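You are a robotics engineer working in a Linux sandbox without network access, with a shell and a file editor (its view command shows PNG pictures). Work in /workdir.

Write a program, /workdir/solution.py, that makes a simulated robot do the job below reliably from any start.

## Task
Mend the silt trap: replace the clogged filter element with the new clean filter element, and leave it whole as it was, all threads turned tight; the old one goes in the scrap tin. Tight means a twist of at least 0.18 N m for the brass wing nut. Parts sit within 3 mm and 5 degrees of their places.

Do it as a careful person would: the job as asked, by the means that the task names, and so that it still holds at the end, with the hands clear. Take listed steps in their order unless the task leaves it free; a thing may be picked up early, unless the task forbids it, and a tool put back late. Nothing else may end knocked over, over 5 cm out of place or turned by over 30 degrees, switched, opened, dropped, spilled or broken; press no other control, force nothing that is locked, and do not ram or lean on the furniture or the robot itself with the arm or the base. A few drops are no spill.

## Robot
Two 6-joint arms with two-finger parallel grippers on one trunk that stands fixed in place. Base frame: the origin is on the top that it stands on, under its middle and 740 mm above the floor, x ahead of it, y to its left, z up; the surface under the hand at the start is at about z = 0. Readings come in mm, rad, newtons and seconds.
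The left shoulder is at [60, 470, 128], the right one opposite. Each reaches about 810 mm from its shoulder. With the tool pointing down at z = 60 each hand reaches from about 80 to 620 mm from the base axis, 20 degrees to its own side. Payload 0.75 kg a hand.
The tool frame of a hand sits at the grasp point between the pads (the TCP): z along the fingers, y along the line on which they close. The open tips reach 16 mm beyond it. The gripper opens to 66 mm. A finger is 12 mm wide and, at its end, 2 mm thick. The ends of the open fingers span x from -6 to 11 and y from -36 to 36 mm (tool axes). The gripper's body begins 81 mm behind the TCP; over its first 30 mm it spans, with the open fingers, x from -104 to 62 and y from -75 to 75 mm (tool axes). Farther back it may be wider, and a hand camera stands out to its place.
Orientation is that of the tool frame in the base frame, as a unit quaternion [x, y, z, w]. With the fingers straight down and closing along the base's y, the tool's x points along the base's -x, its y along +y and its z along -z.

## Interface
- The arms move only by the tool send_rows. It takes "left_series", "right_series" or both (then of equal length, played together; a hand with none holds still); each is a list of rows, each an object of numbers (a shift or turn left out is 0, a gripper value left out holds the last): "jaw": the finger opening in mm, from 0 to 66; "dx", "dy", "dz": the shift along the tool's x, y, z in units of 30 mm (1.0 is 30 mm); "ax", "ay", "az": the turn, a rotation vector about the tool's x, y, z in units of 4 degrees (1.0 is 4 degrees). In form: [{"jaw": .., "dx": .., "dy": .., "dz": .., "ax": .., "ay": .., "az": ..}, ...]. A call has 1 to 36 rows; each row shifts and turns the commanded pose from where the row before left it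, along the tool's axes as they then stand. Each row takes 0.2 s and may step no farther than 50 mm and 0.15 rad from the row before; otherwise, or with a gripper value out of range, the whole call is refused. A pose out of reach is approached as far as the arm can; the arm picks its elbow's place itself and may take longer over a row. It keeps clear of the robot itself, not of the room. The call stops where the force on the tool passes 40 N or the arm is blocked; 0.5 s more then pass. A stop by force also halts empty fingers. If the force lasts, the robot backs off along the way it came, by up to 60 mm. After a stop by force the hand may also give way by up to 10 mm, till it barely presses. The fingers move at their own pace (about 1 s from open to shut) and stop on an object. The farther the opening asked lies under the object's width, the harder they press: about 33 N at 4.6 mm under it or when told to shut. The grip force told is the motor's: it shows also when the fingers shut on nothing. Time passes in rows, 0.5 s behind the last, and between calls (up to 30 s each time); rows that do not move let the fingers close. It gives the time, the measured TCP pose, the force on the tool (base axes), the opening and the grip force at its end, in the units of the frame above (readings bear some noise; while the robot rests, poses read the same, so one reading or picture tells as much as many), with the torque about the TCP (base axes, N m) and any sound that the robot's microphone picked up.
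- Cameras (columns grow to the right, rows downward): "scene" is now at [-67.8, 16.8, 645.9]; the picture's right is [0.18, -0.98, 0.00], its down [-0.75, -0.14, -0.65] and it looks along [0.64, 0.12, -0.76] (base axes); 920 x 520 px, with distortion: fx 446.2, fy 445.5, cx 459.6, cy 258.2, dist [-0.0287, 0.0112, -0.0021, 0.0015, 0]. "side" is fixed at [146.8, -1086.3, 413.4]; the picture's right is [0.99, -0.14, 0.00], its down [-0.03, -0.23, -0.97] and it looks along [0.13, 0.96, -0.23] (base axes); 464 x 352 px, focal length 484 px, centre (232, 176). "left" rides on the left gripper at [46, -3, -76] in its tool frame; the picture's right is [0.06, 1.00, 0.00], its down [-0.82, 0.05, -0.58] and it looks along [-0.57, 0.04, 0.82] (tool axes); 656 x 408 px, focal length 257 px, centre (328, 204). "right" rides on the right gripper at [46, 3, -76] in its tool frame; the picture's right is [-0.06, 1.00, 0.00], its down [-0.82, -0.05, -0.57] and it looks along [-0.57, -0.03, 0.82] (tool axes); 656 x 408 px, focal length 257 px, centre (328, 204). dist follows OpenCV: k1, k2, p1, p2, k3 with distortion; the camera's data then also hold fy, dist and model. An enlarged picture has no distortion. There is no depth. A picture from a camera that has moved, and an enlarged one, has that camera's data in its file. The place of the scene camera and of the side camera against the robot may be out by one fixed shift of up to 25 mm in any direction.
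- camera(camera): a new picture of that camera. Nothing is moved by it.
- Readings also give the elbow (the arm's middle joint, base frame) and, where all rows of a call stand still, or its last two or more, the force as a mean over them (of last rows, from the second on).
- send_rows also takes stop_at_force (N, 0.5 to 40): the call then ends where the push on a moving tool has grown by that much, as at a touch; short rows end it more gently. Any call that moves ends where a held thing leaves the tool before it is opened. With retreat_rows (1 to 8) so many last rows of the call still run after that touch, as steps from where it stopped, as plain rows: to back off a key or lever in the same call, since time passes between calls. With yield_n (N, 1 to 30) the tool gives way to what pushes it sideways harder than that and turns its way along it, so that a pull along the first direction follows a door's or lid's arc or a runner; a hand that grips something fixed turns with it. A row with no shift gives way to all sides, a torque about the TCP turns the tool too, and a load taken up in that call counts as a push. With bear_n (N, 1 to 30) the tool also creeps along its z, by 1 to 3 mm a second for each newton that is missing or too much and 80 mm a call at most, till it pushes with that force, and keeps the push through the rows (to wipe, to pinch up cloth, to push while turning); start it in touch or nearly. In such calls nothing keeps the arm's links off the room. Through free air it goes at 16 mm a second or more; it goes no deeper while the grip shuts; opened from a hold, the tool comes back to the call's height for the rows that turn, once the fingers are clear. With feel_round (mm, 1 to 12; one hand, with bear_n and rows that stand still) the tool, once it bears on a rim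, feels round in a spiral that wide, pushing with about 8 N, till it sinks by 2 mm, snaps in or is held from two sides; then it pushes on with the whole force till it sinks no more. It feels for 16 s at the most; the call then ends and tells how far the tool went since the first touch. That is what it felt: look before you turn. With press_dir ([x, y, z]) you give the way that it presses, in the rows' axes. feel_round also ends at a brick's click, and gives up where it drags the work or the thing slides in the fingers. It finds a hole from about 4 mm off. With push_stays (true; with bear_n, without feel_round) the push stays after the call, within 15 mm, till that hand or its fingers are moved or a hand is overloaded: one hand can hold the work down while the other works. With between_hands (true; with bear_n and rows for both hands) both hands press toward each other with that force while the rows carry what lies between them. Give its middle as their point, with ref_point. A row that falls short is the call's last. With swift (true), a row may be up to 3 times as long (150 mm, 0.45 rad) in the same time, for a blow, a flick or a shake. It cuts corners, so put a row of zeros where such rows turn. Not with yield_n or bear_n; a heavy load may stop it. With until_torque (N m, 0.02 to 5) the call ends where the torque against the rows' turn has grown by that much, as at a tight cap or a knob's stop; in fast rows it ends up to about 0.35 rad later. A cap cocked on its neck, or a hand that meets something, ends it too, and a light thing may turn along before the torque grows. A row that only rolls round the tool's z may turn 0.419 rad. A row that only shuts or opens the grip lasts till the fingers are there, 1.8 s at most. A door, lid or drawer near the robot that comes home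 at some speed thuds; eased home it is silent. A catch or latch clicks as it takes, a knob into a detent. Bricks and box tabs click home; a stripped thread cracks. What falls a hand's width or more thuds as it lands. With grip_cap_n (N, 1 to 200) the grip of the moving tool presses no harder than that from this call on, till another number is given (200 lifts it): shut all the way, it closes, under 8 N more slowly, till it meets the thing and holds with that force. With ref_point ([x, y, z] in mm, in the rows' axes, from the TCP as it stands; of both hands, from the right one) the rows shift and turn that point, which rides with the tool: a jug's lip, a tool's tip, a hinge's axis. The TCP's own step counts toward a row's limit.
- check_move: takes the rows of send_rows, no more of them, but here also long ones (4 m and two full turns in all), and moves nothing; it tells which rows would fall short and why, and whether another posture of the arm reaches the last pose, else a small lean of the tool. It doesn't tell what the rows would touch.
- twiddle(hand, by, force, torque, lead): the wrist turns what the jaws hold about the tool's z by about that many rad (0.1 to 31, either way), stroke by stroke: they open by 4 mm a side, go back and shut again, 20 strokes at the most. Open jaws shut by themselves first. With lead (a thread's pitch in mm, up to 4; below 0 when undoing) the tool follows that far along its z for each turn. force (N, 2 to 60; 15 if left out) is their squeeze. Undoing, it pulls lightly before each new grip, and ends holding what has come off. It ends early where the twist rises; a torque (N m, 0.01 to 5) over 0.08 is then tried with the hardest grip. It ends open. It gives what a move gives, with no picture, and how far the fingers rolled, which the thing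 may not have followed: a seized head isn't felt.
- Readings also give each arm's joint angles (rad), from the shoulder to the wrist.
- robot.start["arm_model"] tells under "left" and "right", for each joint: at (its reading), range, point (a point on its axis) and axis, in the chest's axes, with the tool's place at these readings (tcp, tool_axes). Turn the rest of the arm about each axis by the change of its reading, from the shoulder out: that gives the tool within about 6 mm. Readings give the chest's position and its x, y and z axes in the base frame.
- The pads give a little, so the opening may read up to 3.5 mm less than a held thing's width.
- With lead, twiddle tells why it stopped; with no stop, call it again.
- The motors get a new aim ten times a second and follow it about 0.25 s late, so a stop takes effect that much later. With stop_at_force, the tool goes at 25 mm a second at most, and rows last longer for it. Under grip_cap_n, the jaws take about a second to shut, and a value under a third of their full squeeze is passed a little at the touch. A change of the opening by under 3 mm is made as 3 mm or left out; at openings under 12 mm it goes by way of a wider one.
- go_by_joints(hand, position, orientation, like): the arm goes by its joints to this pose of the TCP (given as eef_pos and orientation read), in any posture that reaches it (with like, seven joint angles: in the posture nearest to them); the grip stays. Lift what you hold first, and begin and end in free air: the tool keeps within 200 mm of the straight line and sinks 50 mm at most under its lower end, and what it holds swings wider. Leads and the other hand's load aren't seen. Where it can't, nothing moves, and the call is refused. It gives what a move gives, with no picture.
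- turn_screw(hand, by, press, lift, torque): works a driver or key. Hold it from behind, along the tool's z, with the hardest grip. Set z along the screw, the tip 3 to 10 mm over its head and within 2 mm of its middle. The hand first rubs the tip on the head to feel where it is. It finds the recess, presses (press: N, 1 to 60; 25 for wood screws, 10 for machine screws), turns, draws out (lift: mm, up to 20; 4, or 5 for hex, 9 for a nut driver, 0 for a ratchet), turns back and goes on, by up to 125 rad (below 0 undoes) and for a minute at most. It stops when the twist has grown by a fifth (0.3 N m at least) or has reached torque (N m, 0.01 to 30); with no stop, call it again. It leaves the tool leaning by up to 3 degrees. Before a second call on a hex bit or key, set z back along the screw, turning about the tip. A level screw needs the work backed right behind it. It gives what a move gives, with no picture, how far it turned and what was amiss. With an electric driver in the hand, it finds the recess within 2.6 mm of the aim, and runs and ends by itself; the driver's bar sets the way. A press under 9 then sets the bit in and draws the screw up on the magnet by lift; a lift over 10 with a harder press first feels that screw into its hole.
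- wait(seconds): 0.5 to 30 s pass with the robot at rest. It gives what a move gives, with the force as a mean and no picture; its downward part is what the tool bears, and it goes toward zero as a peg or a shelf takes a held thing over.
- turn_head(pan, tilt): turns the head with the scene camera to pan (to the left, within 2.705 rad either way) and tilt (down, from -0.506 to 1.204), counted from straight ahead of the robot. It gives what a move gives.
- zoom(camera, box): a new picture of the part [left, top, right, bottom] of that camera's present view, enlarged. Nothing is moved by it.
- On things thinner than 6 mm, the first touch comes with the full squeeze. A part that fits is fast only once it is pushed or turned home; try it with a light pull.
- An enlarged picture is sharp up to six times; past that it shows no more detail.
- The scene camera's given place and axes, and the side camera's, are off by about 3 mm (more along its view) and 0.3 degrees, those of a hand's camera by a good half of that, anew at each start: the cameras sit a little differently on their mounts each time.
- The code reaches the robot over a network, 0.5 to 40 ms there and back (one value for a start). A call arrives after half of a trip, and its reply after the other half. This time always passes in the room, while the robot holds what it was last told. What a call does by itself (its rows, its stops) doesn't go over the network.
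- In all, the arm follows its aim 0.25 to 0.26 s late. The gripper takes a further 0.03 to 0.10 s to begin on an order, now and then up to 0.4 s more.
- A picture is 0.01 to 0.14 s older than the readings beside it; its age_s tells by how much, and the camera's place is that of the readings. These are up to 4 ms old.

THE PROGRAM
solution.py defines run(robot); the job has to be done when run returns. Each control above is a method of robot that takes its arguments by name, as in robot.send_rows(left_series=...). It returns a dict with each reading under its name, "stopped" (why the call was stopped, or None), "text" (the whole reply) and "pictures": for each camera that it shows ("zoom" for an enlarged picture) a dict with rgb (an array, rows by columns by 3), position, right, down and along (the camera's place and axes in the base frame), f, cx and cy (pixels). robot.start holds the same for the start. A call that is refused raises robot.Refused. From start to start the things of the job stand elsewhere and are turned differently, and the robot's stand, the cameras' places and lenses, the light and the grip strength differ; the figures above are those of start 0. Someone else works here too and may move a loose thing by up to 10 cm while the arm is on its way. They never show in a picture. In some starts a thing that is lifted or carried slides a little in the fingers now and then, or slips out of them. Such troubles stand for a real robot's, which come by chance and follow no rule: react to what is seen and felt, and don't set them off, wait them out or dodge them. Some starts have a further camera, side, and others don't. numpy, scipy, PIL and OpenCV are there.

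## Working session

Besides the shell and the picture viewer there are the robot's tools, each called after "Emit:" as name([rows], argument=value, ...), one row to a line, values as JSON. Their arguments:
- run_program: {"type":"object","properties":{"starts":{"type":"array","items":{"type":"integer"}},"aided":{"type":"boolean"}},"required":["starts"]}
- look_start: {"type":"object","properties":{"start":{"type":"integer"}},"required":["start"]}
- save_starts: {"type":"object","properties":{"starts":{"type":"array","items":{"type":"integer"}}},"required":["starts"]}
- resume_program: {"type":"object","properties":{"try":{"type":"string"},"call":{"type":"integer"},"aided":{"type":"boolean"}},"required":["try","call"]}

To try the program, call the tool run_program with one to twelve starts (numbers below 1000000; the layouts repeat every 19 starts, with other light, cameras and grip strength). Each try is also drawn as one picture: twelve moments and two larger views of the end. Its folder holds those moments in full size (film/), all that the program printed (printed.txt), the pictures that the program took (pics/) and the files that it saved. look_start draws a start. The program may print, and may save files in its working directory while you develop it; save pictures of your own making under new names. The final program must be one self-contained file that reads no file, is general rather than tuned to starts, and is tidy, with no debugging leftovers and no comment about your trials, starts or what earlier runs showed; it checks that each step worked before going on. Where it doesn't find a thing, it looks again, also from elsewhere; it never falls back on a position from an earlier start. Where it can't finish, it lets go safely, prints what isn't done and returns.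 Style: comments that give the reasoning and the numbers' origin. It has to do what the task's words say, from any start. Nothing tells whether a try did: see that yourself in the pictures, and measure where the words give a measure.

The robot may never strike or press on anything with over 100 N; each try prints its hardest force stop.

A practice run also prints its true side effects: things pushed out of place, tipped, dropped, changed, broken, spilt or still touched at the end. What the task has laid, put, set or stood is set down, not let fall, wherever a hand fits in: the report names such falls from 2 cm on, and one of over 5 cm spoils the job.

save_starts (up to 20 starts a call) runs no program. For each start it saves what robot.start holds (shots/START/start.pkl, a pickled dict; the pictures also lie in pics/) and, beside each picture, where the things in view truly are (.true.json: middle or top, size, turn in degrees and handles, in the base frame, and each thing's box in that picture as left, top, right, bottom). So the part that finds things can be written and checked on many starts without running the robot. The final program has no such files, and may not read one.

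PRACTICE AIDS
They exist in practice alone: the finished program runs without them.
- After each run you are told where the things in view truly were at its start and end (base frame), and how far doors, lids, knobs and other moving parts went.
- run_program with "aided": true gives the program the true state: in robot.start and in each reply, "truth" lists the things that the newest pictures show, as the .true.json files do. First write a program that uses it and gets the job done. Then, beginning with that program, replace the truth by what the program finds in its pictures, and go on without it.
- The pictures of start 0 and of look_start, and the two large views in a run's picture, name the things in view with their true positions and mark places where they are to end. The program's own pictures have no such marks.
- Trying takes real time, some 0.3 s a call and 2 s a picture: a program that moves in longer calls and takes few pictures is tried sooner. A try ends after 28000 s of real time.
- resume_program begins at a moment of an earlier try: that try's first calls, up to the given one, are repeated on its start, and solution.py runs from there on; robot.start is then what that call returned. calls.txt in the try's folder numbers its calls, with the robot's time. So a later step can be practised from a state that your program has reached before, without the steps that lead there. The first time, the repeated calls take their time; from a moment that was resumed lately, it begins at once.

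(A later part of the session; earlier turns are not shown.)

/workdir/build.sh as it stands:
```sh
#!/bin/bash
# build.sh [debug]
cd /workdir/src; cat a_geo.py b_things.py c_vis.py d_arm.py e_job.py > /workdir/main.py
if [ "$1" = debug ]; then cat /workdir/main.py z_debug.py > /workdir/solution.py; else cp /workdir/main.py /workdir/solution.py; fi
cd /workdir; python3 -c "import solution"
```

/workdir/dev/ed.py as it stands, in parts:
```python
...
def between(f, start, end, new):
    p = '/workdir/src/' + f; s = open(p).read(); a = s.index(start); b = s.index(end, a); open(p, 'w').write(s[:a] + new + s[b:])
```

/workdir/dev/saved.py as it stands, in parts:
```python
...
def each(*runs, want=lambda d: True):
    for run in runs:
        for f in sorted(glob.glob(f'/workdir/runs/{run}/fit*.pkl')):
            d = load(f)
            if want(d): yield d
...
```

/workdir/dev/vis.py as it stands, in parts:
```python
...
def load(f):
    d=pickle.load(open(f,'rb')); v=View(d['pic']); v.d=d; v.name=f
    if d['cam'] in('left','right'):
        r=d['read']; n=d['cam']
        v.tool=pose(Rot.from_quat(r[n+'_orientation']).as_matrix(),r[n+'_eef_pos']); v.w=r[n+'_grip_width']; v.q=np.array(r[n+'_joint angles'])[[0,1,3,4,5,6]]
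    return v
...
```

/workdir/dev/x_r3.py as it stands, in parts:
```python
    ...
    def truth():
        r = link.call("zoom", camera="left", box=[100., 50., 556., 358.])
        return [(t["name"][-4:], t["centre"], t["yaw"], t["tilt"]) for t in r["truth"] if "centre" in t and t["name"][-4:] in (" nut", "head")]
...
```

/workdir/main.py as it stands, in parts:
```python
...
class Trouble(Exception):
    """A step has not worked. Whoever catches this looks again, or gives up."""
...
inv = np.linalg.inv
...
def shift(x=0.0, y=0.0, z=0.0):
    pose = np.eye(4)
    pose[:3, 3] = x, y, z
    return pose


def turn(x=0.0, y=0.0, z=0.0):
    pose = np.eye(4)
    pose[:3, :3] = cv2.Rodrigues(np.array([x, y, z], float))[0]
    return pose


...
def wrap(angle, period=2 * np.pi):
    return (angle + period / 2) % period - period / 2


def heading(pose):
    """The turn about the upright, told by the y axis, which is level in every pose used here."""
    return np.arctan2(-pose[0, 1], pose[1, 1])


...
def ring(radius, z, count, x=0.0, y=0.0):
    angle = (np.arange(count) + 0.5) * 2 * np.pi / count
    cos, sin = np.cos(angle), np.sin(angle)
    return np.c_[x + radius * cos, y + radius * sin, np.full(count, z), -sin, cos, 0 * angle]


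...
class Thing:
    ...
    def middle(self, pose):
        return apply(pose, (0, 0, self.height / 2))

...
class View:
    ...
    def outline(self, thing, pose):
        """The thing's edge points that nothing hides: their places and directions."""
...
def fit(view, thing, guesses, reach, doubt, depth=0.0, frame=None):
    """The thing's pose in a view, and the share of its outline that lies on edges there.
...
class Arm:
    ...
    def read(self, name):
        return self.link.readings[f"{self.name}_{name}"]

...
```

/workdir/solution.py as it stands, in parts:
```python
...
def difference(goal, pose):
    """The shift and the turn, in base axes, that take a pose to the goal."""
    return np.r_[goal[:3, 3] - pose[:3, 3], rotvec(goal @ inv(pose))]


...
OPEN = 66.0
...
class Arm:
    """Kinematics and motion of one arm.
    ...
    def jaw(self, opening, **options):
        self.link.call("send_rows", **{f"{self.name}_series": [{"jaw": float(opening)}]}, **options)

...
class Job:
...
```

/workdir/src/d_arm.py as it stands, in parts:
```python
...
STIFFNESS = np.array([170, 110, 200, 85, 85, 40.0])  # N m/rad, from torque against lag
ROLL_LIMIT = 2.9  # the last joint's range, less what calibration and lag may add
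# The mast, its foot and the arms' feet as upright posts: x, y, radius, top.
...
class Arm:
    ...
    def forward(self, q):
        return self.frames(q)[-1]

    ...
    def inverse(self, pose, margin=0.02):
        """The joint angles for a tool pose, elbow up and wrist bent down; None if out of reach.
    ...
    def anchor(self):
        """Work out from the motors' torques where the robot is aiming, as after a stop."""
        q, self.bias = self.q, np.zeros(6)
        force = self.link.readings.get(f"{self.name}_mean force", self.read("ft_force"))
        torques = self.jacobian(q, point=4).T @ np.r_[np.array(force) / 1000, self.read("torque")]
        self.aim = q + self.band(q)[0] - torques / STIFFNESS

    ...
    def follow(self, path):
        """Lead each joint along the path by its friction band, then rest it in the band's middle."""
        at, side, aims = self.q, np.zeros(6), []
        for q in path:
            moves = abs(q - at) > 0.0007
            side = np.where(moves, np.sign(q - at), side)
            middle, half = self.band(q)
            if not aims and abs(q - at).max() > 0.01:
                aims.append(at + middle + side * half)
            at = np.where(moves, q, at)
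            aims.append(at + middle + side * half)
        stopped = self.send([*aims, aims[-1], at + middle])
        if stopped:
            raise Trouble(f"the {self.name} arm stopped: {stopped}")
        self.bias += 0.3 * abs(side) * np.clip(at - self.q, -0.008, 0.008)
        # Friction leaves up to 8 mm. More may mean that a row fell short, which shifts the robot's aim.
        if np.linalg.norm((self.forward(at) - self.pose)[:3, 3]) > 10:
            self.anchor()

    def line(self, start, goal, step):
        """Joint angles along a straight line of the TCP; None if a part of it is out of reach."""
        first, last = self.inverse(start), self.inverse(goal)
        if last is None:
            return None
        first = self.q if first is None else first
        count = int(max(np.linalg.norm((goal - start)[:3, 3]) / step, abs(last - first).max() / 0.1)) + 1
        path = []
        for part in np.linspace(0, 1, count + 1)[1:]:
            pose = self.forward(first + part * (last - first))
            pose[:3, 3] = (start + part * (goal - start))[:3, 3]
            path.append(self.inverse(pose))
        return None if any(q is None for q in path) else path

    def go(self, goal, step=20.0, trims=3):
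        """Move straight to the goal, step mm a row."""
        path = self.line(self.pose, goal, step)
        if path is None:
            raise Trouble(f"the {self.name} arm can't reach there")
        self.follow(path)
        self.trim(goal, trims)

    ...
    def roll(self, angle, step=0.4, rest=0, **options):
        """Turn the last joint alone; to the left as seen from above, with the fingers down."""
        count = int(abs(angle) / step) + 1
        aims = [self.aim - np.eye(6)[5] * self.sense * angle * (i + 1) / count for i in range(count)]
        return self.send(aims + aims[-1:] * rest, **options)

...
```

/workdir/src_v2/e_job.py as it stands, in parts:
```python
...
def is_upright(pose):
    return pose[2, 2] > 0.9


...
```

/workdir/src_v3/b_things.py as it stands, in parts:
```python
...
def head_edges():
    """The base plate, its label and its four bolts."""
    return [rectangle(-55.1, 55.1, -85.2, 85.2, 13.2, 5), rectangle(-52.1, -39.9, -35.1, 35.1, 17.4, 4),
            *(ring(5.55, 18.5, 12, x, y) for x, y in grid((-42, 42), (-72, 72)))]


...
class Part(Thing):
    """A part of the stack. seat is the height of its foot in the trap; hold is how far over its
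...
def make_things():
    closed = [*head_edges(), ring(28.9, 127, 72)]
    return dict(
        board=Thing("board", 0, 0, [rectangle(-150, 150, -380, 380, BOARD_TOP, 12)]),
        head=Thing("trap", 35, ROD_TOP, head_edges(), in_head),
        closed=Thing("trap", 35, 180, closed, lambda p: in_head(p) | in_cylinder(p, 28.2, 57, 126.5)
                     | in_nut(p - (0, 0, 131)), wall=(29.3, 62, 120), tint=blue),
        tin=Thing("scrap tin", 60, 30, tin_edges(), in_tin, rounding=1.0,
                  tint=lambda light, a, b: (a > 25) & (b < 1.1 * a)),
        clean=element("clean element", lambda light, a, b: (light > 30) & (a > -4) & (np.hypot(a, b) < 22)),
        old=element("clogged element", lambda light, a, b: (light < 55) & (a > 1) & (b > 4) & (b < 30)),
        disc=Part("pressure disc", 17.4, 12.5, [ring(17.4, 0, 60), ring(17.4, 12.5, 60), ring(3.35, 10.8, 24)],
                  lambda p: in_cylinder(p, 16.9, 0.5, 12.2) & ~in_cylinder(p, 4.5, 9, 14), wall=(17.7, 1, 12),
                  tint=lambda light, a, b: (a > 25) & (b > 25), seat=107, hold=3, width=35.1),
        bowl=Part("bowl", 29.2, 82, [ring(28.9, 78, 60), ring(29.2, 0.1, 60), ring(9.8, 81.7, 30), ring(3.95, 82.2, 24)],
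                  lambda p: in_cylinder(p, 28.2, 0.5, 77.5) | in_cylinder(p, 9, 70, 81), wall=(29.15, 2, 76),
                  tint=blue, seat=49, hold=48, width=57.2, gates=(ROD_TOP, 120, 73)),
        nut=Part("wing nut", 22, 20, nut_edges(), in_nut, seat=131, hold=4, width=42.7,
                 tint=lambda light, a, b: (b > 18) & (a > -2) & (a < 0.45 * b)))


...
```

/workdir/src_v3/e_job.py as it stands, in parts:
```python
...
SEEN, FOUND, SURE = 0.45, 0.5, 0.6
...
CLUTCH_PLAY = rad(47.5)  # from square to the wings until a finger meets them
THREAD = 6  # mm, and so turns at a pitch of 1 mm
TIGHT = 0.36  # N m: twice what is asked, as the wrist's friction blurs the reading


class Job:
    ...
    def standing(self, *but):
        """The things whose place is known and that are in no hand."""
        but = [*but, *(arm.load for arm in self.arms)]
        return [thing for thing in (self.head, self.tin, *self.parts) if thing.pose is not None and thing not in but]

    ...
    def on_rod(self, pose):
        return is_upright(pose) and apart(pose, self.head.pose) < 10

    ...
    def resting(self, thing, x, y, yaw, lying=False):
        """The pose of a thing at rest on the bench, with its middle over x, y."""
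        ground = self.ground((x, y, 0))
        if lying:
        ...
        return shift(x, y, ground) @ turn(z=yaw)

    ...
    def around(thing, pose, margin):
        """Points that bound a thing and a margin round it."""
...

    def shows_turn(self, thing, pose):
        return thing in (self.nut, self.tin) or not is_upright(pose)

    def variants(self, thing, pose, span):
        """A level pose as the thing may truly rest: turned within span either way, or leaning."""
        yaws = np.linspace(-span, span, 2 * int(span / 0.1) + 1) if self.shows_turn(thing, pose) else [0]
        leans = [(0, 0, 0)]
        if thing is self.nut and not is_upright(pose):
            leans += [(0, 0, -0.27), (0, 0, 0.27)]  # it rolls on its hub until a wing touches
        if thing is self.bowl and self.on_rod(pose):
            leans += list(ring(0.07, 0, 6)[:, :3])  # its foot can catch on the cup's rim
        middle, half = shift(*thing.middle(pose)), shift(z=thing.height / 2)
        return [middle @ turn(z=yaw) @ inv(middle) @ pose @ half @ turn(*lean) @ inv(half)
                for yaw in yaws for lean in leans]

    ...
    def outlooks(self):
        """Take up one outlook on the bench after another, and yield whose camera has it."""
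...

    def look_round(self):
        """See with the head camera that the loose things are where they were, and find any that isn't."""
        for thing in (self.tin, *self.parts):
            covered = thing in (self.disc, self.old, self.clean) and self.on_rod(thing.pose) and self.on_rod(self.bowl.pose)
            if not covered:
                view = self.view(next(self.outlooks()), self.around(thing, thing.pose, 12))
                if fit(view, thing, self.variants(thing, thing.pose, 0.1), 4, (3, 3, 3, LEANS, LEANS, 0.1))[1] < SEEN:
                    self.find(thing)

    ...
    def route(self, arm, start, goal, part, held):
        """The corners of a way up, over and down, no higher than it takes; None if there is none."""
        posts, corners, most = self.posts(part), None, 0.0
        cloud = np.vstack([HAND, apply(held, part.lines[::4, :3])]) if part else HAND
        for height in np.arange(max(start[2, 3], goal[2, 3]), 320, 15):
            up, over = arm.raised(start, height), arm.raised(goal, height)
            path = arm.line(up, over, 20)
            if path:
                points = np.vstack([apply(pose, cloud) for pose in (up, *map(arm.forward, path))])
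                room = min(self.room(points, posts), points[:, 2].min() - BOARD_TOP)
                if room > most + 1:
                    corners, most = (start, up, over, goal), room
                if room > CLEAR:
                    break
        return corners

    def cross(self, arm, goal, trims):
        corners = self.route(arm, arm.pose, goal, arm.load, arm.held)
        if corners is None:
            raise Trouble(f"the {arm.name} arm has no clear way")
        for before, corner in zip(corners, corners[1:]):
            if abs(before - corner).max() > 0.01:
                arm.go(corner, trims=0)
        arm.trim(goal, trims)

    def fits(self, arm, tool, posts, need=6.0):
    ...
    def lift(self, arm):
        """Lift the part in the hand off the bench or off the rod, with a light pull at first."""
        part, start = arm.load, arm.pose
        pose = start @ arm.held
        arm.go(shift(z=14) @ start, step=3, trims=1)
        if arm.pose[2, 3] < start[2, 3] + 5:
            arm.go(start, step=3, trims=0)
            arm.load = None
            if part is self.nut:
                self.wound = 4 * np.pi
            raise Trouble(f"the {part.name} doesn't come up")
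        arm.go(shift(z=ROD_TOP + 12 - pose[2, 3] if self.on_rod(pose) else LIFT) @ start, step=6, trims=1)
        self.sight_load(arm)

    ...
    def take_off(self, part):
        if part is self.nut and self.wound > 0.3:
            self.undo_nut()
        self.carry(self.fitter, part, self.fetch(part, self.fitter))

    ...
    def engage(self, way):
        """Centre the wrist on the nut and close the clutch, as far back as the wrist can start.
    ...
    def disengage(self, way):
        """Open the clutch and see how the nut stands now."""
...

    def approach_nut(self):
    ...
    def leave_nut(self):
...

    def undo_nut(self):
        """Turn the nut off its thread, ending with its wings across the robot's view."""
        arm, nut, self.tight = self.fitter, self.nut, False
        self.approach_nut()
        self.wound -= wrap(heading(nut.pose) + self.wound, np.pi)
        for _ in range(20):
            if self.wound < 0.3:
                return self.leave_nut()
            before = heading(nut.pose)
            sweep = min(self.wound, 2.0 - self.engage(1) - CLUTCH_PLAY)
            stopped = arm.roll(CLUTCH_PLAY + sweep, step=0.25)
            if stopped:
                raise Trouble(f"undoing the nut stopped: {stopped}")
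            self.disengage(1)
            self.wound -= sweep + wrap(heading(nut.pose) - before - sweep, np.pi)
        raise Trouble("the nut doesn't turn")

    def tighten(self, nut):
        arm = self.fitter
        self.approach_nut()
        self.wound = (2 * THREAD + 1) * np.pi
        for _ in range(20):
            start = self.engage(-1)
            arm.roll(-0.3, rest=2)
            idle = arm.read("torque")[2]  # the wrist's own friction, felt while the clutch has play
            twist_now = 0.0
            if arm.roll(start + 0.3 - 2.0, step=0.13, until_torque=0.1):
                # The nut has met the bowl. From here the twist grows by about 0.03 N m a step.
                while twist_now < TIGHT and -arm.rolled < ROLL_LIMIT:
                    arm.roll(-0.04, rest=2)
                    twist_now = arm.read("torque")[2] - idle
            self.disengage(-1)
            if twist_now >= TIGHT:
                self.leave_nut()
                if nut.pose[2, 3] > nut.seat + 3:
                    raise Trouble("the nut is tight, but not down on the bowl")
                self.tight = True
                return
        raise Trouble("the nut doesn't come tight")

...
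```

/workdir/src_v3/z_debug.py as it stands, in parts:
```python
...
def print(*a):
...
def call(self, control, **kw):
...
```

```bash
cd /workdir && python3 - <<'E'
from dev.ed import sub, between
f='d_arm.py'
sub(f, '''        self.bias += 0.3 * abs(side) * np.clip(at - self.q, -0.008, 0.008)
        # Friction leaves up to 8 mm. More may mean that a row fell short, which shifts the robot's aim.
        if np.linalg.norm((self.forward(at) - self.pose)[:3, 3]) > 10:
            self.anchor()
''', '''        self.bias += 0.3 * abs(side) * np.clip(at - self.q, -USUAL_MISS, USUAL_MISS)

    def correct_aim(self, goal):
        """In free air, a miss beyond the usual means that the robot aims elsewhere than assumed."""
        miss = self.inverse(goal) - self.q
        self.aim = self.aim - (miss - np.clip(miss, -USUAL_MISS, USUAL_MISS))
''')
sub(f, '''ROLL_LIMIT = 2.9''', '''USUAL_MISS = 0.008  # what friction leaves of a joint's move
ROLL_LIMIT = 2.9''')
sub(f, '''"""Work out from the motors' torques where the robot is aiming, as after a stop."""''', '''"""Estimate from the motors' torques where the robot is aiming, as after a stop."""''')
f='e_job.py'
sub(f, '''        for height in np.arange(max(start[2, 3], goal[2, 3]), 320, 15):
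''', '''        lowest = max(start[2, 3], goal[2, 3])
        for height in (lowest, *np.arange(lowest + 15, 320, 15)):
''')
sub(f, '''                arm.go(corner, trims=0)
''', '''                arm.go(corner, trims=0)
                arm.correct_aim(corner)
''')
sub(f, '''            if part is self.nut:
                self.wound = 4 * np.pi
''', '')
sub(f, '''        if part is self.nut and self.wound > 0.3:
''', '''        if part is self.nut:
''')
between(f, '    def undo_nut(self):', '    def tighten(self, nut):', '''    def stroke(self, way, angle):
        """Turn the loose nut by the angle, or as far as one stroke goes; returns how far it went."""
        before = heading(self.nut.pose)
        sweep = min(angle, 2.0 - self.engage(way) - CLUTCH_PLAY)
        if self.fitter.roll(way * (CLUTCH_PLAY + sweep), step=0.25, until_torque=JAMMED):
            raise Trouble("the nut is jammed")
        self.disengage(way)
        return sweep + wrap(way * (heading(self.nut.pose) - before) - sweep, np.pi)

    def undo_nut(self):
        """Turn the nut off its thread, ending with its wings across the robot's view."""
        self.tight = False
        self.approach_nut()
        if self.nut.pose[2, 3] > self.nut.seat + THREAD / 2:
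            # A nut that has settled on the rod catches on the thread's start until it is turned in.
            self.wound += self.stroke(-1, np.pi / 2) + 2 * np.pi
        self.wound -= wrap(heading(self.nut.pose) + self.wound, np.pi)
        for _ in range(20):
            if self.wound < 0.3:
                return self.leave_nut()
            self.wound -= self.stroke(1, self.wound)
        raise Trouble("the nut doesn't turn")

''')
sub(f, '''TIGHT = 0.36  # N m: twice what is asked, as the wrist's friction blurs the reading
''', '''TIGHT = 0.36  # N m: twice what is asked, as the wrist's friction blurs the reading
JAMMED = 0.6  # N m: more than a tight nut takes, and half of what drags the trap round
''')
sub(f, '''        return thing in (self.nut, self.tin) or not is_upright(pose)
''', '''        return thing in (self.nut, self.tin, self.head) or not is_upright(pose)
''')
sub(f, '''    def look_round(self):
        """See with the head camera that the loose things are where they were, and find any that isn't."""
''', '''    def follow_trap(self):
        """The trap stands loose on its board. If it has moved, so has all that is on its rod."""
        view = self.view(next(self.outlooks()), self.around(self.head, self.head.pose, 44))
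        guesses = self.variants(self.head, self.head.pose, 0.6)
        pose, share = fit(view, self.head, guesses, 40, (30, 30, 1, 0.006, 0.006, 0.2))
        if share > FOUND:
            move = shift(*pose[:2, 3]) @ turn(z=heading(pose)) @ inv(self.head.pose)
            for thing in [thing for thing in self.standing() if self.on_rod(thing.pose)]:
                thing.pose = move @ thing.pose

    def look_round(self):
        """See with the head camera that all things are where they were, and find any that isn't."""
        self.follow_trap()
''')
E
cat dev/x_fault.py
```

```text
# ======== fault injection (development only): let parts fall early in a carry
FAULT = dict(left=None, rng=None, arm=None, count=0)
_pick2 = Job.pick
def pick2(self, arm, part, grip):
    if FAULT["rng"] is None:
        s = self.link.robot.start
        FAULT["rng"] = np.random.default_rng(int(abs(s["left_eef_pos"][0]) * 1000 + abs(s["right_eef_pos"][1]) * 10 + s["pictures"]["scene"]["rgb"].sum() % 1000))
        FAULT["left"] = NFAULTS
    FAULT["arm"] = None
    if FAULT["left"] > 0 and FAULT["rng"].random() < PFAULT.get(part.name, 0.2):
        FAULT["arm"], FAULT["way"] = arm, FAULT["rng"].uniform(*WAY)
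    _pick2(self, arm, part, grip)
Job.pick = pick2
_go2 = Arm.go
def go2(self, goal, step=20.0, trims=3):
    if FAULT["arm"] is self and self.load:
        start = self.pose; d = np.linalg.norm((goal - start)[:3, 3])
        if d > FAULT["way"]:
            path = self.line(start, goal, 5)
            if path: _go2(self, self.forward(path[min(len(path) - 1, int(len(path) * FAULT["way"] / d))]), step, 0)
            FAULT["arm"] = None; FAULT["left"] -= 1
            print("FAULT drop", self.load.name, (self.pose @ self.held)[:3, 3].round())
            self.jaw(OPEN); self.link.call("wait", seconds=1)
            raise Trouble("injected slip")
        FAULT["way"] -= d
    _go2(self, goal, step, trims)
Arm.go = go2
_find2 = Job.find
def find2(self, thing):
    first = thing.pose is None
    try: _find2(self, thing)
    finally:
        tr = [t for t in DBG["truth"] or [] if t["name"] == TN.get(thing.name) and "centre" in t]
        if not first: print("FAULT found", thing.name, thing.middle(thing.pose).round(), thing.pose[:3, 2].round(1), [(t["centre"], t["tilt"]) for t in tr])
Job.find = find2
NFAULTS, WAY = 2, (25, 200)
PFAULT = {"wing nut": 0.6, "pressure disc": 0.3, "bowl": 0.3}
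```

```bash
cd /workdir && cat > dev/x_fault2.py <<'E'


# ======== fault injection (development only): the nut falls back on the rod; the trap's pose is off
F2 = dict(drop=True, corrupt=False)
_sd = Job.set_down
def sd(self, arm, rest):
    if arm.load is self.nut and F2["drop"]:
        F2["drop"], F2["corrupt"] = False, True
        arm.jaw(OPEN); self.link.call("wait", seconds=1)
        raise Trouble("injected slip")
    _sd(self, arm, rest)
Job.set_down = sd
_ft = Job.follow_trap
def ft(self):
    before = self.head.pose
    if F2["corrupt"]:
        F2["corrupt"] = False
        move = shift(15, -20) @ before @ turn(z=0.4) @ inv(before)
        for t in [t for t in self.standing() if self.on_rod(t.pose)]: t.pose = move @ t.pose
    _ft(self)
    print("FAULT trap change", difference(self.head.pose, before).round(3))
Job.follow_trap = ft
E
cat >> src/z_debug.py <<'E'
_ca = Arm.correct_aim
def ca(self, goal):
    print("      jointmiss", np.round(1000 * (self.inverse(goal) - self.q)).astype(int).tolist())
    _ca(self, goal)
Arm.correct_aim = ca
E
./build.sh debug; cat dev/x_fault2.py >> solution.py
```

```text
(no output)
```

Emit:
run_program(starts=[101,107,108,118], aided=true)

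```text
start 101: the program ran to its end; ended at 1112 s after 665 calls; force stops 0; side effects: none; picture: runs/033_start101/film.png
truly, at the start (base frame, mm): clean filter element middle [193.0, 202.0, 38.0], turned -170.0 degrees; silt trap bowl middle [285.0, -70.0, 90.0], turned -90.0 degrees; brass wing nut middle [285.0, -70.0, 141.0], turned -90.0 degrees; scrap tin top [320.0, -260.0, 13.0], turned -90.0 degrees; silt trap head middle [285.0, -70.0, 80.0], turned -90.0 degrees; silt trap board middle [340.0, -50.0, 5.0], turned -90.0 degrees; scrap tin middle [320.0, -260.0, 24.0], turned -90.0 degrees; silt trap leaflet middle [677.0, -11.0, 133.0], turned -98.0 degrees
truly, at the end (base frame, mm): clean filter element middle [285.0, -70.0, 78.0], turned -169.0 degrees; silt trap bowl middle [286.0, -69.0, 90.0], turned -91.0 degrees; brass wing nut middle [285.0, -70.0, 141.0], turned 2.0 degrees; clogged filter element middle [323.0, -259.0, 42.0], turned -90.0 degrees; scrap tin top [320.0, -260.0, 13.0], turned -90.0 degrees; scrap tin middle [320.0, -260.0, 24.0], turned -90.0 degrees; jar of marmalade middle [610.0, -550.0, 170.0], turned 170.0 degrees; jar of rosella jam middle [710.0, -550.0, 170.0], turned 170.0 degrees; silt trap head middle [285.0, -70.0, 80.0], turned -90.0 degrees
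[t=349] Looking again: injected slip.
[t=362] FAULT trap change [ 0.2  -0.17  0.    0.    0.    0.  ]
[t=1106] FAULT trap change [ 0.06  0.28  0.    0.    0.   -0.  ]
[t=1112] The trap is mended.
[t=1112] END t=1112 calls 665 fits 113

start 107: the program ran to its end; ended at 1182 s after 719 calls; force stops 0; side effects: none; picture: runs/033_start107/film.png
truly, at the start (base frame, mm): clean filter element middle [288.0, 256.0, 38.0], turned -30.0 degrees; silt trap bowl middle [285.0, 30.0, 90.0], turned -90.0 degrees; brass wing nut middle [285.0, 30.0, 141.0], turned -90.0 degrees; scrap tin top [320.0, -160.0, 13.0], turned -90.0 degrees; scrap tin middle [320.0, -160.0, 24.0], turned -90.0 degrees; silt trap head middle [285.0, 30.0, 80.0], turned -90.0 degrees; silt trap board middle [340.0, 50.0, 5.0], turned -90.0 degrees; silt trap leaflet middle [677.0, 39.0, 133.0], turned -85.0 degrees; jar of marmalade middle [610.0, -450.0, 170.0], turned 170.0 degrees
truly, at the end (base frame, mm): clean filter element middle [285.0, 29.0, 78.0], turned -31.0 degrees; silt trap bowl middle [285.0, 29.0, 90.0], turned -91.0 degrees; brass wing nut middle [285.0, 30.0, 141.0], turned 59.0 degrees; clogged filter element middle [325.0, -156.0, 42.0], turned -150.0 degrees; scrap tin top [320.0, -160.0, 13.0], turned -90.0 degrees; jar of marmalade middle [610.0, -450.0, 170.0], turned 170.0 degrees; scrap tin middle [320.0, -160.0, 24.0], turned -90.0 degrees; uncapped honey frame middle [600.0, -695.0, 220.0], turned 0.0 degrees; jar of rosella jam middle [710.0, -450.0, 170.0], turned 170.0 degrees
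[t=305] Looking again: injected slip.
[t=318] FAULT trap change [ 0.03 -0.04  0.    0.    0.    0.  ]
[t=591] Looking again: the clogged element is not where it was.
[t=606] FAULT trap change [ 0.12 -0.01  0.    0.    0.   -0.  ]
[t=1176] FAULT trap change [-0.01 -0.09  0.    0.    0.   -0.  ]
[t=1182] The trap is mended.
[t=1182] END t=1182 calls 719 fits 137

start 108: the program ran to its end; ended at 1444 s after 846 calls; force stops 0; side effects: none; picture: runs/033_start108/film.png
truly, at the start (base frame, mm): clean filter element middle [196.0, 134.0, 38.0], turned -43.0 degrees; silt trap bowl middle [285.0, -70.0, 90.0], turned -90.0 degrees; brass wing nut middle [285.0, -70.0, 141.0], turned -90.0 degrees; scrap tin top [320.0, -260.0, 13.0], turned -90.0 degrees; silt trap head middle [285.0, -70.0, 80.0], turned -90.0 degrees; silt trap board middle [340.0, -50.0, 5.0], turned -90.0 degrees; scrap tin middle [320.0, -260.0, 24.0], turned -90.0 degrees; silt trap leaflet middle [674.0, -41.0, 133.0], turned -98.0 degrees; jar of marmalade middle [610.0, -550.0, 170.0], turned 170.0 degrees
truly, at the end (base frame, mm): clean filter element middle [285.0, -69.0, 78.0], turned 75.0 degrees; silt trap bowl middle [286.0, -69.0, 90.0], turned -87.0 degrees; brass wing nut middle [285.0, -70.0, 141.0], turned 6.0 degrees; clogged filter element middle [321.0, -259.0, 42.0], turned -83.0 degrees; scrap tin top [320.0, -260.0, 13.0], turned -90.0 degrees; scrap tin middle [320.0, -260.0, 24.0], turned -90.0 degrees; jar of marmalade middle [610.0, -550.0, 170.0], turned 170.0 degrees; silt trap head middle [285.0, -70.0, 80.0], turned -90.0 degrees; jar of rosella jam middle [710.0, -550.0, 170.0], turned 170.0 degrees
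[t=354] Looking again: injected slip.
[t=366] FAULT trap change [ 0.28 -0.13  0.    0.    0.   -0.  ]
[t=604] Looking again: the right arm stopped: stopped in row 14 (right hand): the held thing left the tool; the commanded pose is now the measured one.
[t=617] FAULT trap change [ 0.14  0.03  0.    0.    0.   -0.  ]
[t=992] Looking again: the right arm stopped: stopped in row 6 (right hand): the held thing left the tool; the commanded pose is now the measured one.
[t=1011] FAULT trap change [0.03 0.1  0.   0.   0.   0.  ]
[t=1071] Looking again: the right arm stopped: stopped in row 8 (right hand): the held thing left the tool; the commanded pose is now the measured one.
[t=1089] FAULT trap change [-0.1  -0.01  0.    0.    0.   -0.  ]
[t=1438] FAULT trap change [-0.11  0.09  0.    0.    0.   -0.  ]
[t=1444] The trap is mended.
[t=1444] END t=1444 calls 846 fits 167

start 118: the program ran to its end; ended at 1097 s after 653 calls; force stops 0; side effects: none; picture: runs/033_start118/film.png
truly, at the start (base frame, mm): clean filter element middle [214.0, 206.0, 38.0], turned 66.0 degrees; silt trap bowl middle [285.0, -70.0, 90.0], turned -90.0 degrees; brass wing nut middle [285.0, -70.0, 141.0], turned -90.0 degrees; scrap tin top [320.0, -260.0, 13.0], turned -90.0 degrees; silt trap head middle [285.0, -70.0, 80.0], turned -90.0 degrees; silt trap board middle [340.0, -50.0, 5.0], turned -90.0 degrees; scrap tin middle [320.0, -260.0, 24.0], turned -90.0 degrees
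truly, at the end (base frame, mm): clean filter element middle [286.0, -69.0, 78.0], turned 67.0 degrees; silt trap bowl middle [286.0, -69.0, 90.0], turned -81.0 degrees; brass wing nut middle [285.0, -70.0, 141.0], turned -117.0 degrees; clogged filter element middle [320.0, -257.0, 42.0], turned -84.0 degrees; scrap tin top [320.0, -260.0, 13.0], turned -90.0 degrees; scrap tin middle [320.0, -260.0, 24.0], turned -90.0 degrees; jar of marmalade middle [610.0, -550.0, 170.0], turned 170.0 degrees; silt trap head middle [285.0, -70.0, 80.0], turned -90.0 degrees; jar of rosella jam middle [710.0, -550.0, 170.0], turned 170.0 degrees
[t=345] Looking again: injected slip.
[t=357] FAULT trap change [ 0.19 -0.11  0.    0.    0.    0.  ]
[t=1091] FAULT trap change [-0.03  0.33  0.    0.    0.   -0.  ]
[t=1097] The trap is mended.
[t=1097] END t=1097 calls 653 fits 114
```

```bash
cd /workdir && grep -v jointmiss runs/033_start108/log.txt | grep -B7 -A0 "left the tool.*{" | cut -c1-200; grep -A14 "^Looking again: the right" runs/033_start108/log.txt | grep -c .; awk '/find /{getline a; getline b; print; print a}' runs/033_start108/log.txt | cut -c1-200; python3 - <<'E'
import re, glob, numpy as np
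m = np.array([eval(x) for f in glob.glob('/workdir/runs/033_*/log.txt') for x in re.findall(r'jointmiss (\[.*\])', open(f).read())])
print(len(m), np.percentile(abs(m), [50, 90, 99, 100], axis=0))
for f in sorted(glob.glob('/workdir/runs/033_*/log.txt')):
    t = open(f).read()
    mm = np.linalg.norm([[float(v) for v in x.split()] for x in re.findall(r'trims \d miss \[([^\]]*)\]', t)], axis=1)
    print(f[14:], np.percentile(mm, [50, 90, 99, 100]).round(1), re.findall(r'scene trap f\d+ (\S+)', t))
E
```

```text
[337 t=581] cross right [291. -70. 150.]/0 1
      go r [ 392. -111.  210.] trims 0 miss [-2.5 -1.2  1.7] [0.1 0.  0.1] F [-11.4, -10.2, -7.9] w 66.0
      go r [291. -70. 210.] trims 0 miss [-1.1 -0.1 -1.9] [0.1 0.1 0.1] F [-2.4, -1.6, -3.1] w 66.0
      go r [291. -70. 150.] trims 0 miss [1.7 0.3 3.6] [ 0.4 -0.5  0. ] F [0.6, 1.3, 1.3] w 66.0
  fit 062 [342 t=589] right clogged element f452 0.72 mid [289.3 -70.6  77.3] up [-0.013, -0.0, 1.0] yaw -0.0 moved [ 1.4 -0.4 -0.7] 0.2s | err [ 4.3 -0.6 -0.7] tyaw -90.0 ttilt 0
      go r [292. -71.  94.] trims 3 miss [ 0.8 -0.7 -2.1] [-0.2  0.3  0.1] F [1.4, 4.1, -1.8] w 66.0
      go r [293. -72. 106.] trims 1 miss [ 0.3  0.  -1.1] [-0.1 -0.1  0. ] F [5.9, 10.0, 1.2] w 41.9
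   [350 t=604] STOP/TEXT stopped in row 14 (right hand): the held thing left the tool; the commanded pose is now the measured one {'right': ([290.9, -74.4, 177.8], 0.0)}
--
      go r [ 137. -169.   73.] trims 0 miss [-0.3  0.7 -0.2] [ 0.4 -0.1  0.2] F [1.7, 3.1, 1.0] w 66.0
  fit 117 [593 t=974] right wing nut f687 0.89 mid [ 138.1 -169.6    8.1] up [-0.007, 0.005, 1.0] yaw 0.4 moved [-1.6 -0.2 -0.2] 2.7s | err [ 3.1 -1.6 -1.9] tyaw 90.0 ttilt 0
      go r [ 135. -170.   18.] trims 3 miss [0.2 0.4 0.3] [0.4 0.1 0.1] F [0.6, 1.6, -0.9] w 66.0
      go r [ 136. -169.   32.] trims 1 miss [-0.9 -0.3 -1.9] [-0.3  0.1  0. ] F [1.2, 4.8, -1.8] w 42.8
      go r [ 136. -169.   48.] trims 1 miss [-0.5 -0.1 -1. ] [-0.1  0.4 -0.1] F [-1.3, 1.3, -4.6] w 42.8
  fit 118 [601 t=989] right wing nut f724 0.93 mid [ 138.6 -169.1   37.8] up [-0.015, 0.006, 1.0] yaw 0.1 moved [-0.9 -0.1  0.9] 1.1s | err [ 3.6 -1.1 -1.2] tyaw 90.0 ttilt 1
[601 t=989] cross right [290. -70. 182.]/0 0
   [602 t=992] STOP/TEXT stopped in row 6 (right hand): the held thing left the tool; the commanded pose is now the measured one {'right': ([138.7, -171.2, 128.1], 0.0)}
--
      go r [ 132. -158.   73.] trims 1 miss [ 0.5 -0.5 -1.6] [-0.2 -0.1 -0. ] F [2.1, 1.6, -0.7] w 65.7
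  fit 127 [632 t=1052] right wing nut f1291 0.91 mid [ 134.6 -157.7    8.4] up [-0.011, 0.003, 1.0] yaw -1.8 moved [ 0.1  0.2 -0.1] 0.4s | err [ 3.6 -1.7 -1.6] tyaw 88.0 ttilt 0
      go r [ 132. -158.   18.] trims 3 miss [ 0.8 -0.2  1.1] [-0.1  0.3  0. ] F [-0.7, -1.0, 1.1] w 65.7
      go r [ 133. -157.   33.] trims 1 miss [-0.  -2.3 -2.1] [-0.6 -0.2 -0.2] F [0.6, 3.7, -2.3] w 41.9
      go r [ 133. -157.   49.] trims 1 miss [ 0.   1.6 -0.1] [ 0.1  0.  -0.1] F [1.9, 6.9, -1.8] w 41.9
  fit 128 [642 t=1068] right wing nut f733 0.86 mid [ 135.4 -155.7   29.4] up [-0.007, 0.001, 1.0] yaw -2.3 moved [-1.1  0.  -8.9] 1.1s | err [ 4.4 -1.7  0.4] tyaw 88.0 ttilt 1
[642 t=1068] cross right [290. -70. 193.]/0 0
   [643 t=1071] STOP/TEXT stopped in row 8 (right hand): the held thing left the tool; the commanded pose is now the measured one {'right': ([135.9, -157.7, 164.8], 0.0)}
47
[31 t=82] find scrap tin
  fit 015 [34 t=86] scene scrap tin f1553 0.87 mid [ 324.4 -260.1   24.2] up [-0.026, -0.004, 1.0] yaw 0.2 moved [0.4 7.9 0.2] 1.0s | err [ 4.4 -0.1  0.2] tyaw -90.0 ttilt 0
[205 t=369] find wing nut
  fit 041 [208 t=370] scene wing nut f2511 0.91 mid [288.5 -70.  145.8] up [0.019, -0.005, 1.0] yaw 4.1 moved [0.6 0.2 4.8] 0.9s | err [ 3.5 -0.  -1.2] tyaw 94.0 ttilt 0
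[366 t=623] find pressure disc
  fit 068 [369 t=624] scene pressure disc f2511 0.04 mid [287.9 -70.1 112.9] up [-0.0, 0.0, 1.0] yaw -0.0 moved [-0.   0.1 -0.3] 0.2s | err [-100.1   36.9   96.9] tyaw -118.0 ttilt 0
[386 t=645] find clogged element
  fit 081 [389 t=646] scene clogged element f2511 0.86 mid [287.9 -70.   77.3] up [0.021, -0.003, 1.0] yaw 1.8 moved [-0.1  0.1 -0.7] 0.4s | err [ 2.9 -0.  -0.7] tyaw -85.0 ttilt 0
[615 t=1014] find wing nut
  fit 122 [618 t=1016] scene wing nut f2509 0.32 mid [288.8 -68.9 155.3] up [0.003, -0.003, 1.0] yaw -94.4 moved [ 0.8  1.1 14.3] 0.9s | err [157.8  87.1 145.3] tyaw 88.0 ttilt 0
[656 t=1092] find wing nut
  fit 132 [659 t=1094] scene wing nut f2509 0.29 mid [288.7 -68.7 155.6] up [-0.0, -0.002, 1.0] yaw 82.9 moved [ 0.8  1.3 14.6] 1.0s | err [159.7 130.3 145.6] tyaw 87.0 ttilt 0
374 [[ 2.    4.    5.    2.    3.    3.  ]
 [ 5.   10.   14.    5.    9.    7.  ]
 [15.   16.54 32.27 13.27 18.81 15.54]
 [24.   23.   50.   23.   27.   25.  ]]
033_start101/log.txt [1.9 4.2 5.9 7.6] ['0.76', '0.69', '0.67']
033_start107/log.txt [ 1.7  3.9  7.7 11.6] ['0.72', '0.71', '0.67', '0.68']
033_start108/log.txt [1.7 4.  6.  9.5] ['0.75', '0.69', '0.67', '0.68', '0.68', '0.68']
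033_start118/log.txt [1.3 3.  5.1 6.6] ['0.72', '0.68', '0.66']
```

```bash
cd /workdir && python3 - <<'E'
from dev.ed import sub, between
f='d_arm.py'
between(f, '    def correct_aim(self, goal):', '    def line(self', '''    def correct_aim(self, goal):
        """In free air friction leaves a miss of up to 4 mm. The rest is an error in the assumed aim."""
        miss = np.linalg.norm((goal - self.pose)[:3, 3])
        if miss > 4:
            self.aim = self.aim - (1 - 4 / miss) * (self.inverse(goal) - self.q)

''')
sub(f, '-USUAL_MISS, USUAL_MISS', '-0.008, 0.008')
sub(f, '''USUAL_MISS = 0.008  # what friction leaves of a joint's move
''', '')
f='e_job.py'
sub(f, '''            leans += [(0, 0, -0.27), (0, 0, 0.27)]  # it rolls on its hub until a wing touches
''', '''            leans += [(0, 0, -0.27), (0, 0, 0.27), (0, 0.61, 0)]  # it rests on its hub and one wing, or both
''')
E
./build.sh; cat > dev/t_lie.py <<'E'
from dev.saved import *
from dev.fake import job
import time
j = job()
def poses(t, mid):
    up = j.variants(t, j.resting(t, *mid[:2], 0), np.pi/2)
    return up + j.variants(t, j.resting(t, *mid[:2], 0, lying=True), np.pi)
if sys.argv[1] == 'nut':
    for n in ('025_start0:36', '025_start0:43', '025_start0:57', '025_start0:65'):
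        d = load(n); v = view(d); t0 = time.time()
        q, s = M.fit(v, j.nut, poses(j.nut, j.nut.middle(d['guesses'][0])), 30, (50,50,1,.05,.05,.2), depth=15)
        print(n, d['cam'], round(d['share'],2), '->', round(s,2), j.nut.middle(q), q[:3,2], truth(d)['centre'], truth(d)['tilt'], round(time.time()-t0))
else:
    base = j.bowl.lines
    for n in ('025_start0:76', '025_start8:44', '025_start7:74', '025_start7:79', '025_start7:126'):
        d = load(n); v = view(d); out = []
        v.screens = [s for s in v.screens if s[0] is None or s[0].name != 'bowl']
        for extra in ([], [M.ring(26.3, 0, 60)]):
            j.bowl.lines = np.vstack([base, *extra])
            ps = poses(j.bowl, j.bowl.middle(d['guesses'][0]))
            q, s = M.fit(v, j.bowl, ps, 30, (50,50,1,.05,.05,.2), depth=15)
            half = M.shift(z=41); q2, s2 = M.fit(v, j.bowl, [q @ half @ M.turn(y=np.pi) @ M.inv(half)], 8, (50,50,1,.05,.05,.2), depth=4)
            out.append((round(float(s),2), q[:2,2], round(float(s2),2)))
        print(n, out, flush=True)
E
(python3 -m dev.t_lie nut > /tmp/n.txt 2>&1 &) ; python3 -m dev.t_lie bowl; sleep 20; cat /tmp/n.txt; python3 dev/fv.py 025_start7 4 0.5 74 79 126 131 132 134 135 136
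```

```text
025_start0:76 [(0.79, array([0.92, 0.38]), 0.72), (0.72, array([-0.92, -0.39]), 0.58)]
025_start8:44 [(0.7, array([0.89, 0.45]), 0.64), (0.61, array([-0.89, -0.46]), 0.61)]
025_start7:74 [(0.53, array([0.58, 0.81]), 0.43), (0.61, array([0.58, 0.81]), 0.43)]
025_start7:79 [(0.59, array([0.58, 0.82]), 0.48), (0.7, array([0.58, 0.81]), 0.46)]
025_start7:126 [(0.6, array([0.58, 0.82]), 0.39), (0.66, array([0.58, 0.81]), 0.39)]
025_start0:36 scene 0.43 -> 0.82 [144.78 213.07   8.41] [ 0.49 -0.67 -0.56] [145.0, 215.0, 8.0] 125 14
025_start0:43 scene 0.41 -> 0.83 [143.43 212.45   8.41] [ 0.49 -0.66 -0.56] [145.0, 215.0, 8.0] 125 18
025_start0:57 left 0.22 -> 0.66 [146.49 212.55   8.43] [ 0.49 -0.66 -0.57] [145.0, 215.0, 8.0] 125 9
025_start0:65 right 0.23 -> 0.7 [145.2  211.7    8.45] [ 0.49 -0.63 -0.6 ] [145.0, 215.0, 8.0] 125 9
```

View /workdir/pics/a.png

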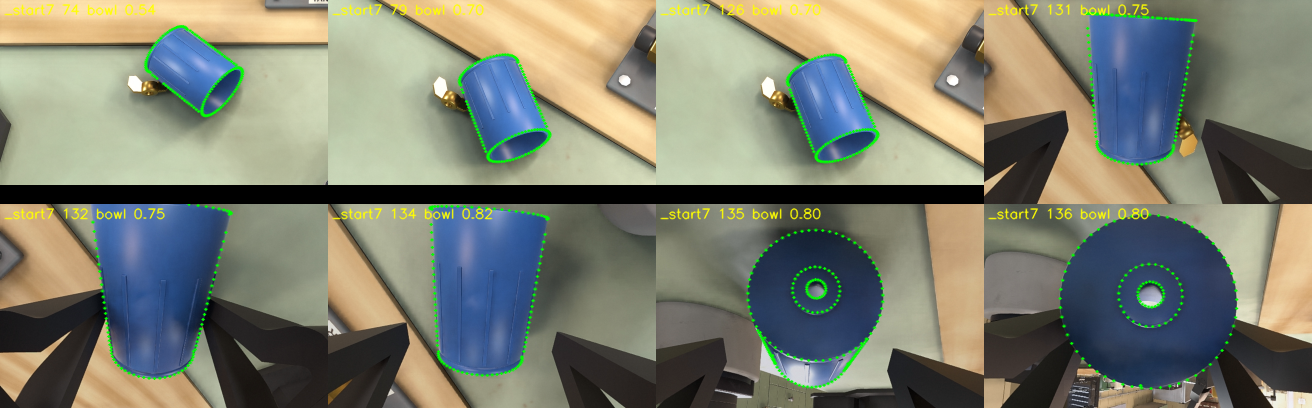

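```bash
cd /workdir && python3 - <<'E'
from dev.ed import sub, between
sub('b_things.py', '''        bowl=Part("bowl", 29.2, 82, [ring(28.9, 78, 60), ring(29.2, 0.1, 60), ring(9.8, 81.7, 30), ring(3.95, 82.2, 24)],
''', '''        bowl=Part("bowl", 29.2, 82, [*mouth, ring(28.9, 78, 60), ring(9.8, 81.7, 30), ring(3.95, 82.2, 24)],
''')
sub('b_things.py', '''    closed = [*head_edges(), ring(28.9, 127, 72)]
''', '''    closed = [*head_edges(), ring(28.9, 127, 72)]
    mouth = [ring(29.2, 0.1, 60), ring(26.3, 0, 60)]
''')
E
./build.sh; cat > dev/t_bowl.py <<'E'
from dev.saved import *
for d in each(*sys.argv[1:], want=lambda d: d['thing']=='bowl'):
    v = view(d)
    q, s = M.fit(v, byname['bowl'], d['guesses'], d['reach'], d['doubt'], d['depth'], d['frame'])
    print(d['file'][4:], d['cam'], '%.2f -> %.2f' % (d['share'], s), (q - d['pose'])[:3,3], len(d['pts']), len(v.outline(byname['bowl'], q)[0]), flush=True)
E
python3 -m dev.t_bowl 033_start101 & python3 -m dev.t_bowl 033_start107 > /tmp/b.txt; wait; cat /tmp/b.txt
```

```text
start101:043 scene 0.81 -> 0.81 [-0.  0.  0.] 123 123
start101:055 right 0.89 -> 0.85 [-0.02 -0.01  0.02] 143 143
start101:056 right 0.85 -> 0.84 [-0.  0. -0.] 173 173
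start101:057 right 0.88 -> 0.84 [ 0.02 -0.01  0.01] 173 173
start101:058 right 0.85 -> 0.84 [ 0.01  0.01 -0.01] 176 176
start101:080 right 0.89 -> 0.86 [ 0.01 -0.   -0.01] 177 177
start101:081 right 0.87 -> 0.85 [0.02 0.01 0.01] 172 172
start101:082 right 0.85 -> 0.84 [-0.   -0.    0.04] 171 171
start101:084 right 0.85 -> 0.83 [ 0.   -0.02 -0.01] 171 171
start101:086 right 0.87 -> 0.85 [ 0.01 -0.02 -0.01] 171 171
start101:088 right 0.94 -> 0.91 [ 0.    0.   -0.02] 140 140
start101:112 scene 0.74 -> 0.76 [ 3.87 -0.78  0.82] 119 121
start107:039 scene 0.71 -> 0.70 [-3.09 -0.44 -0.41] 127 122
start107:051 left 0.83 -> 0.83 [0.02 0.02 0.  ] 138 138
start107:052 left 0.77 -> 0.75 [ 0.    0.01 -0.  ] 173 171
start107:053 left 0.79 -> 0.77 [-0.01 -0.   -0.01] 173 173
start107:054 left 0.88 -> 0.84 [-0.02 -0.02  0.01] 176 176
start107:067 scene 0.69 -> 0.69 [ 0.    0.04 -0.02] 189 189
start107:097 left 0.82 -> 0.80 [ 0.02  0.   -0.02] 177 177
start107:098 left 0.81 -> 0.78 [-0.01  0.03 -0.01] 172 172
start107:099 left 0.76 -> 0.75 [-0.01 -0.    0.03] 172 172
start107:101 left 0.77 -> 0.74 [ 0.02 -0.03  0.01] 172 172
start107:103 left 0.79 -> 0.77 [-0.   -0.01  0.08] 172 172
start107:105 left 0.77 -> 0.77 [-0.01 -0.01  0.  ] 172 172
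start107:107 left 0.77 -> 0.73 [ 0. -0.  0.] 172 172
start107:109 left 0.77 -> 0.76 [0. 0. 0.] 172 172
start107:111 left 0.85 -> 0.84 [-0.01 -0.01 -0.  ] 135 135
start107:136 scene 0.78 -> 0.79 [-3.42 -0.59 -0.71] 108 106
```

```bash
cd /workdir && ./build.sh debug && cat dev/x_fault.py >> solution.py && python3 -c "import solution"
```

```text
(no output)
```

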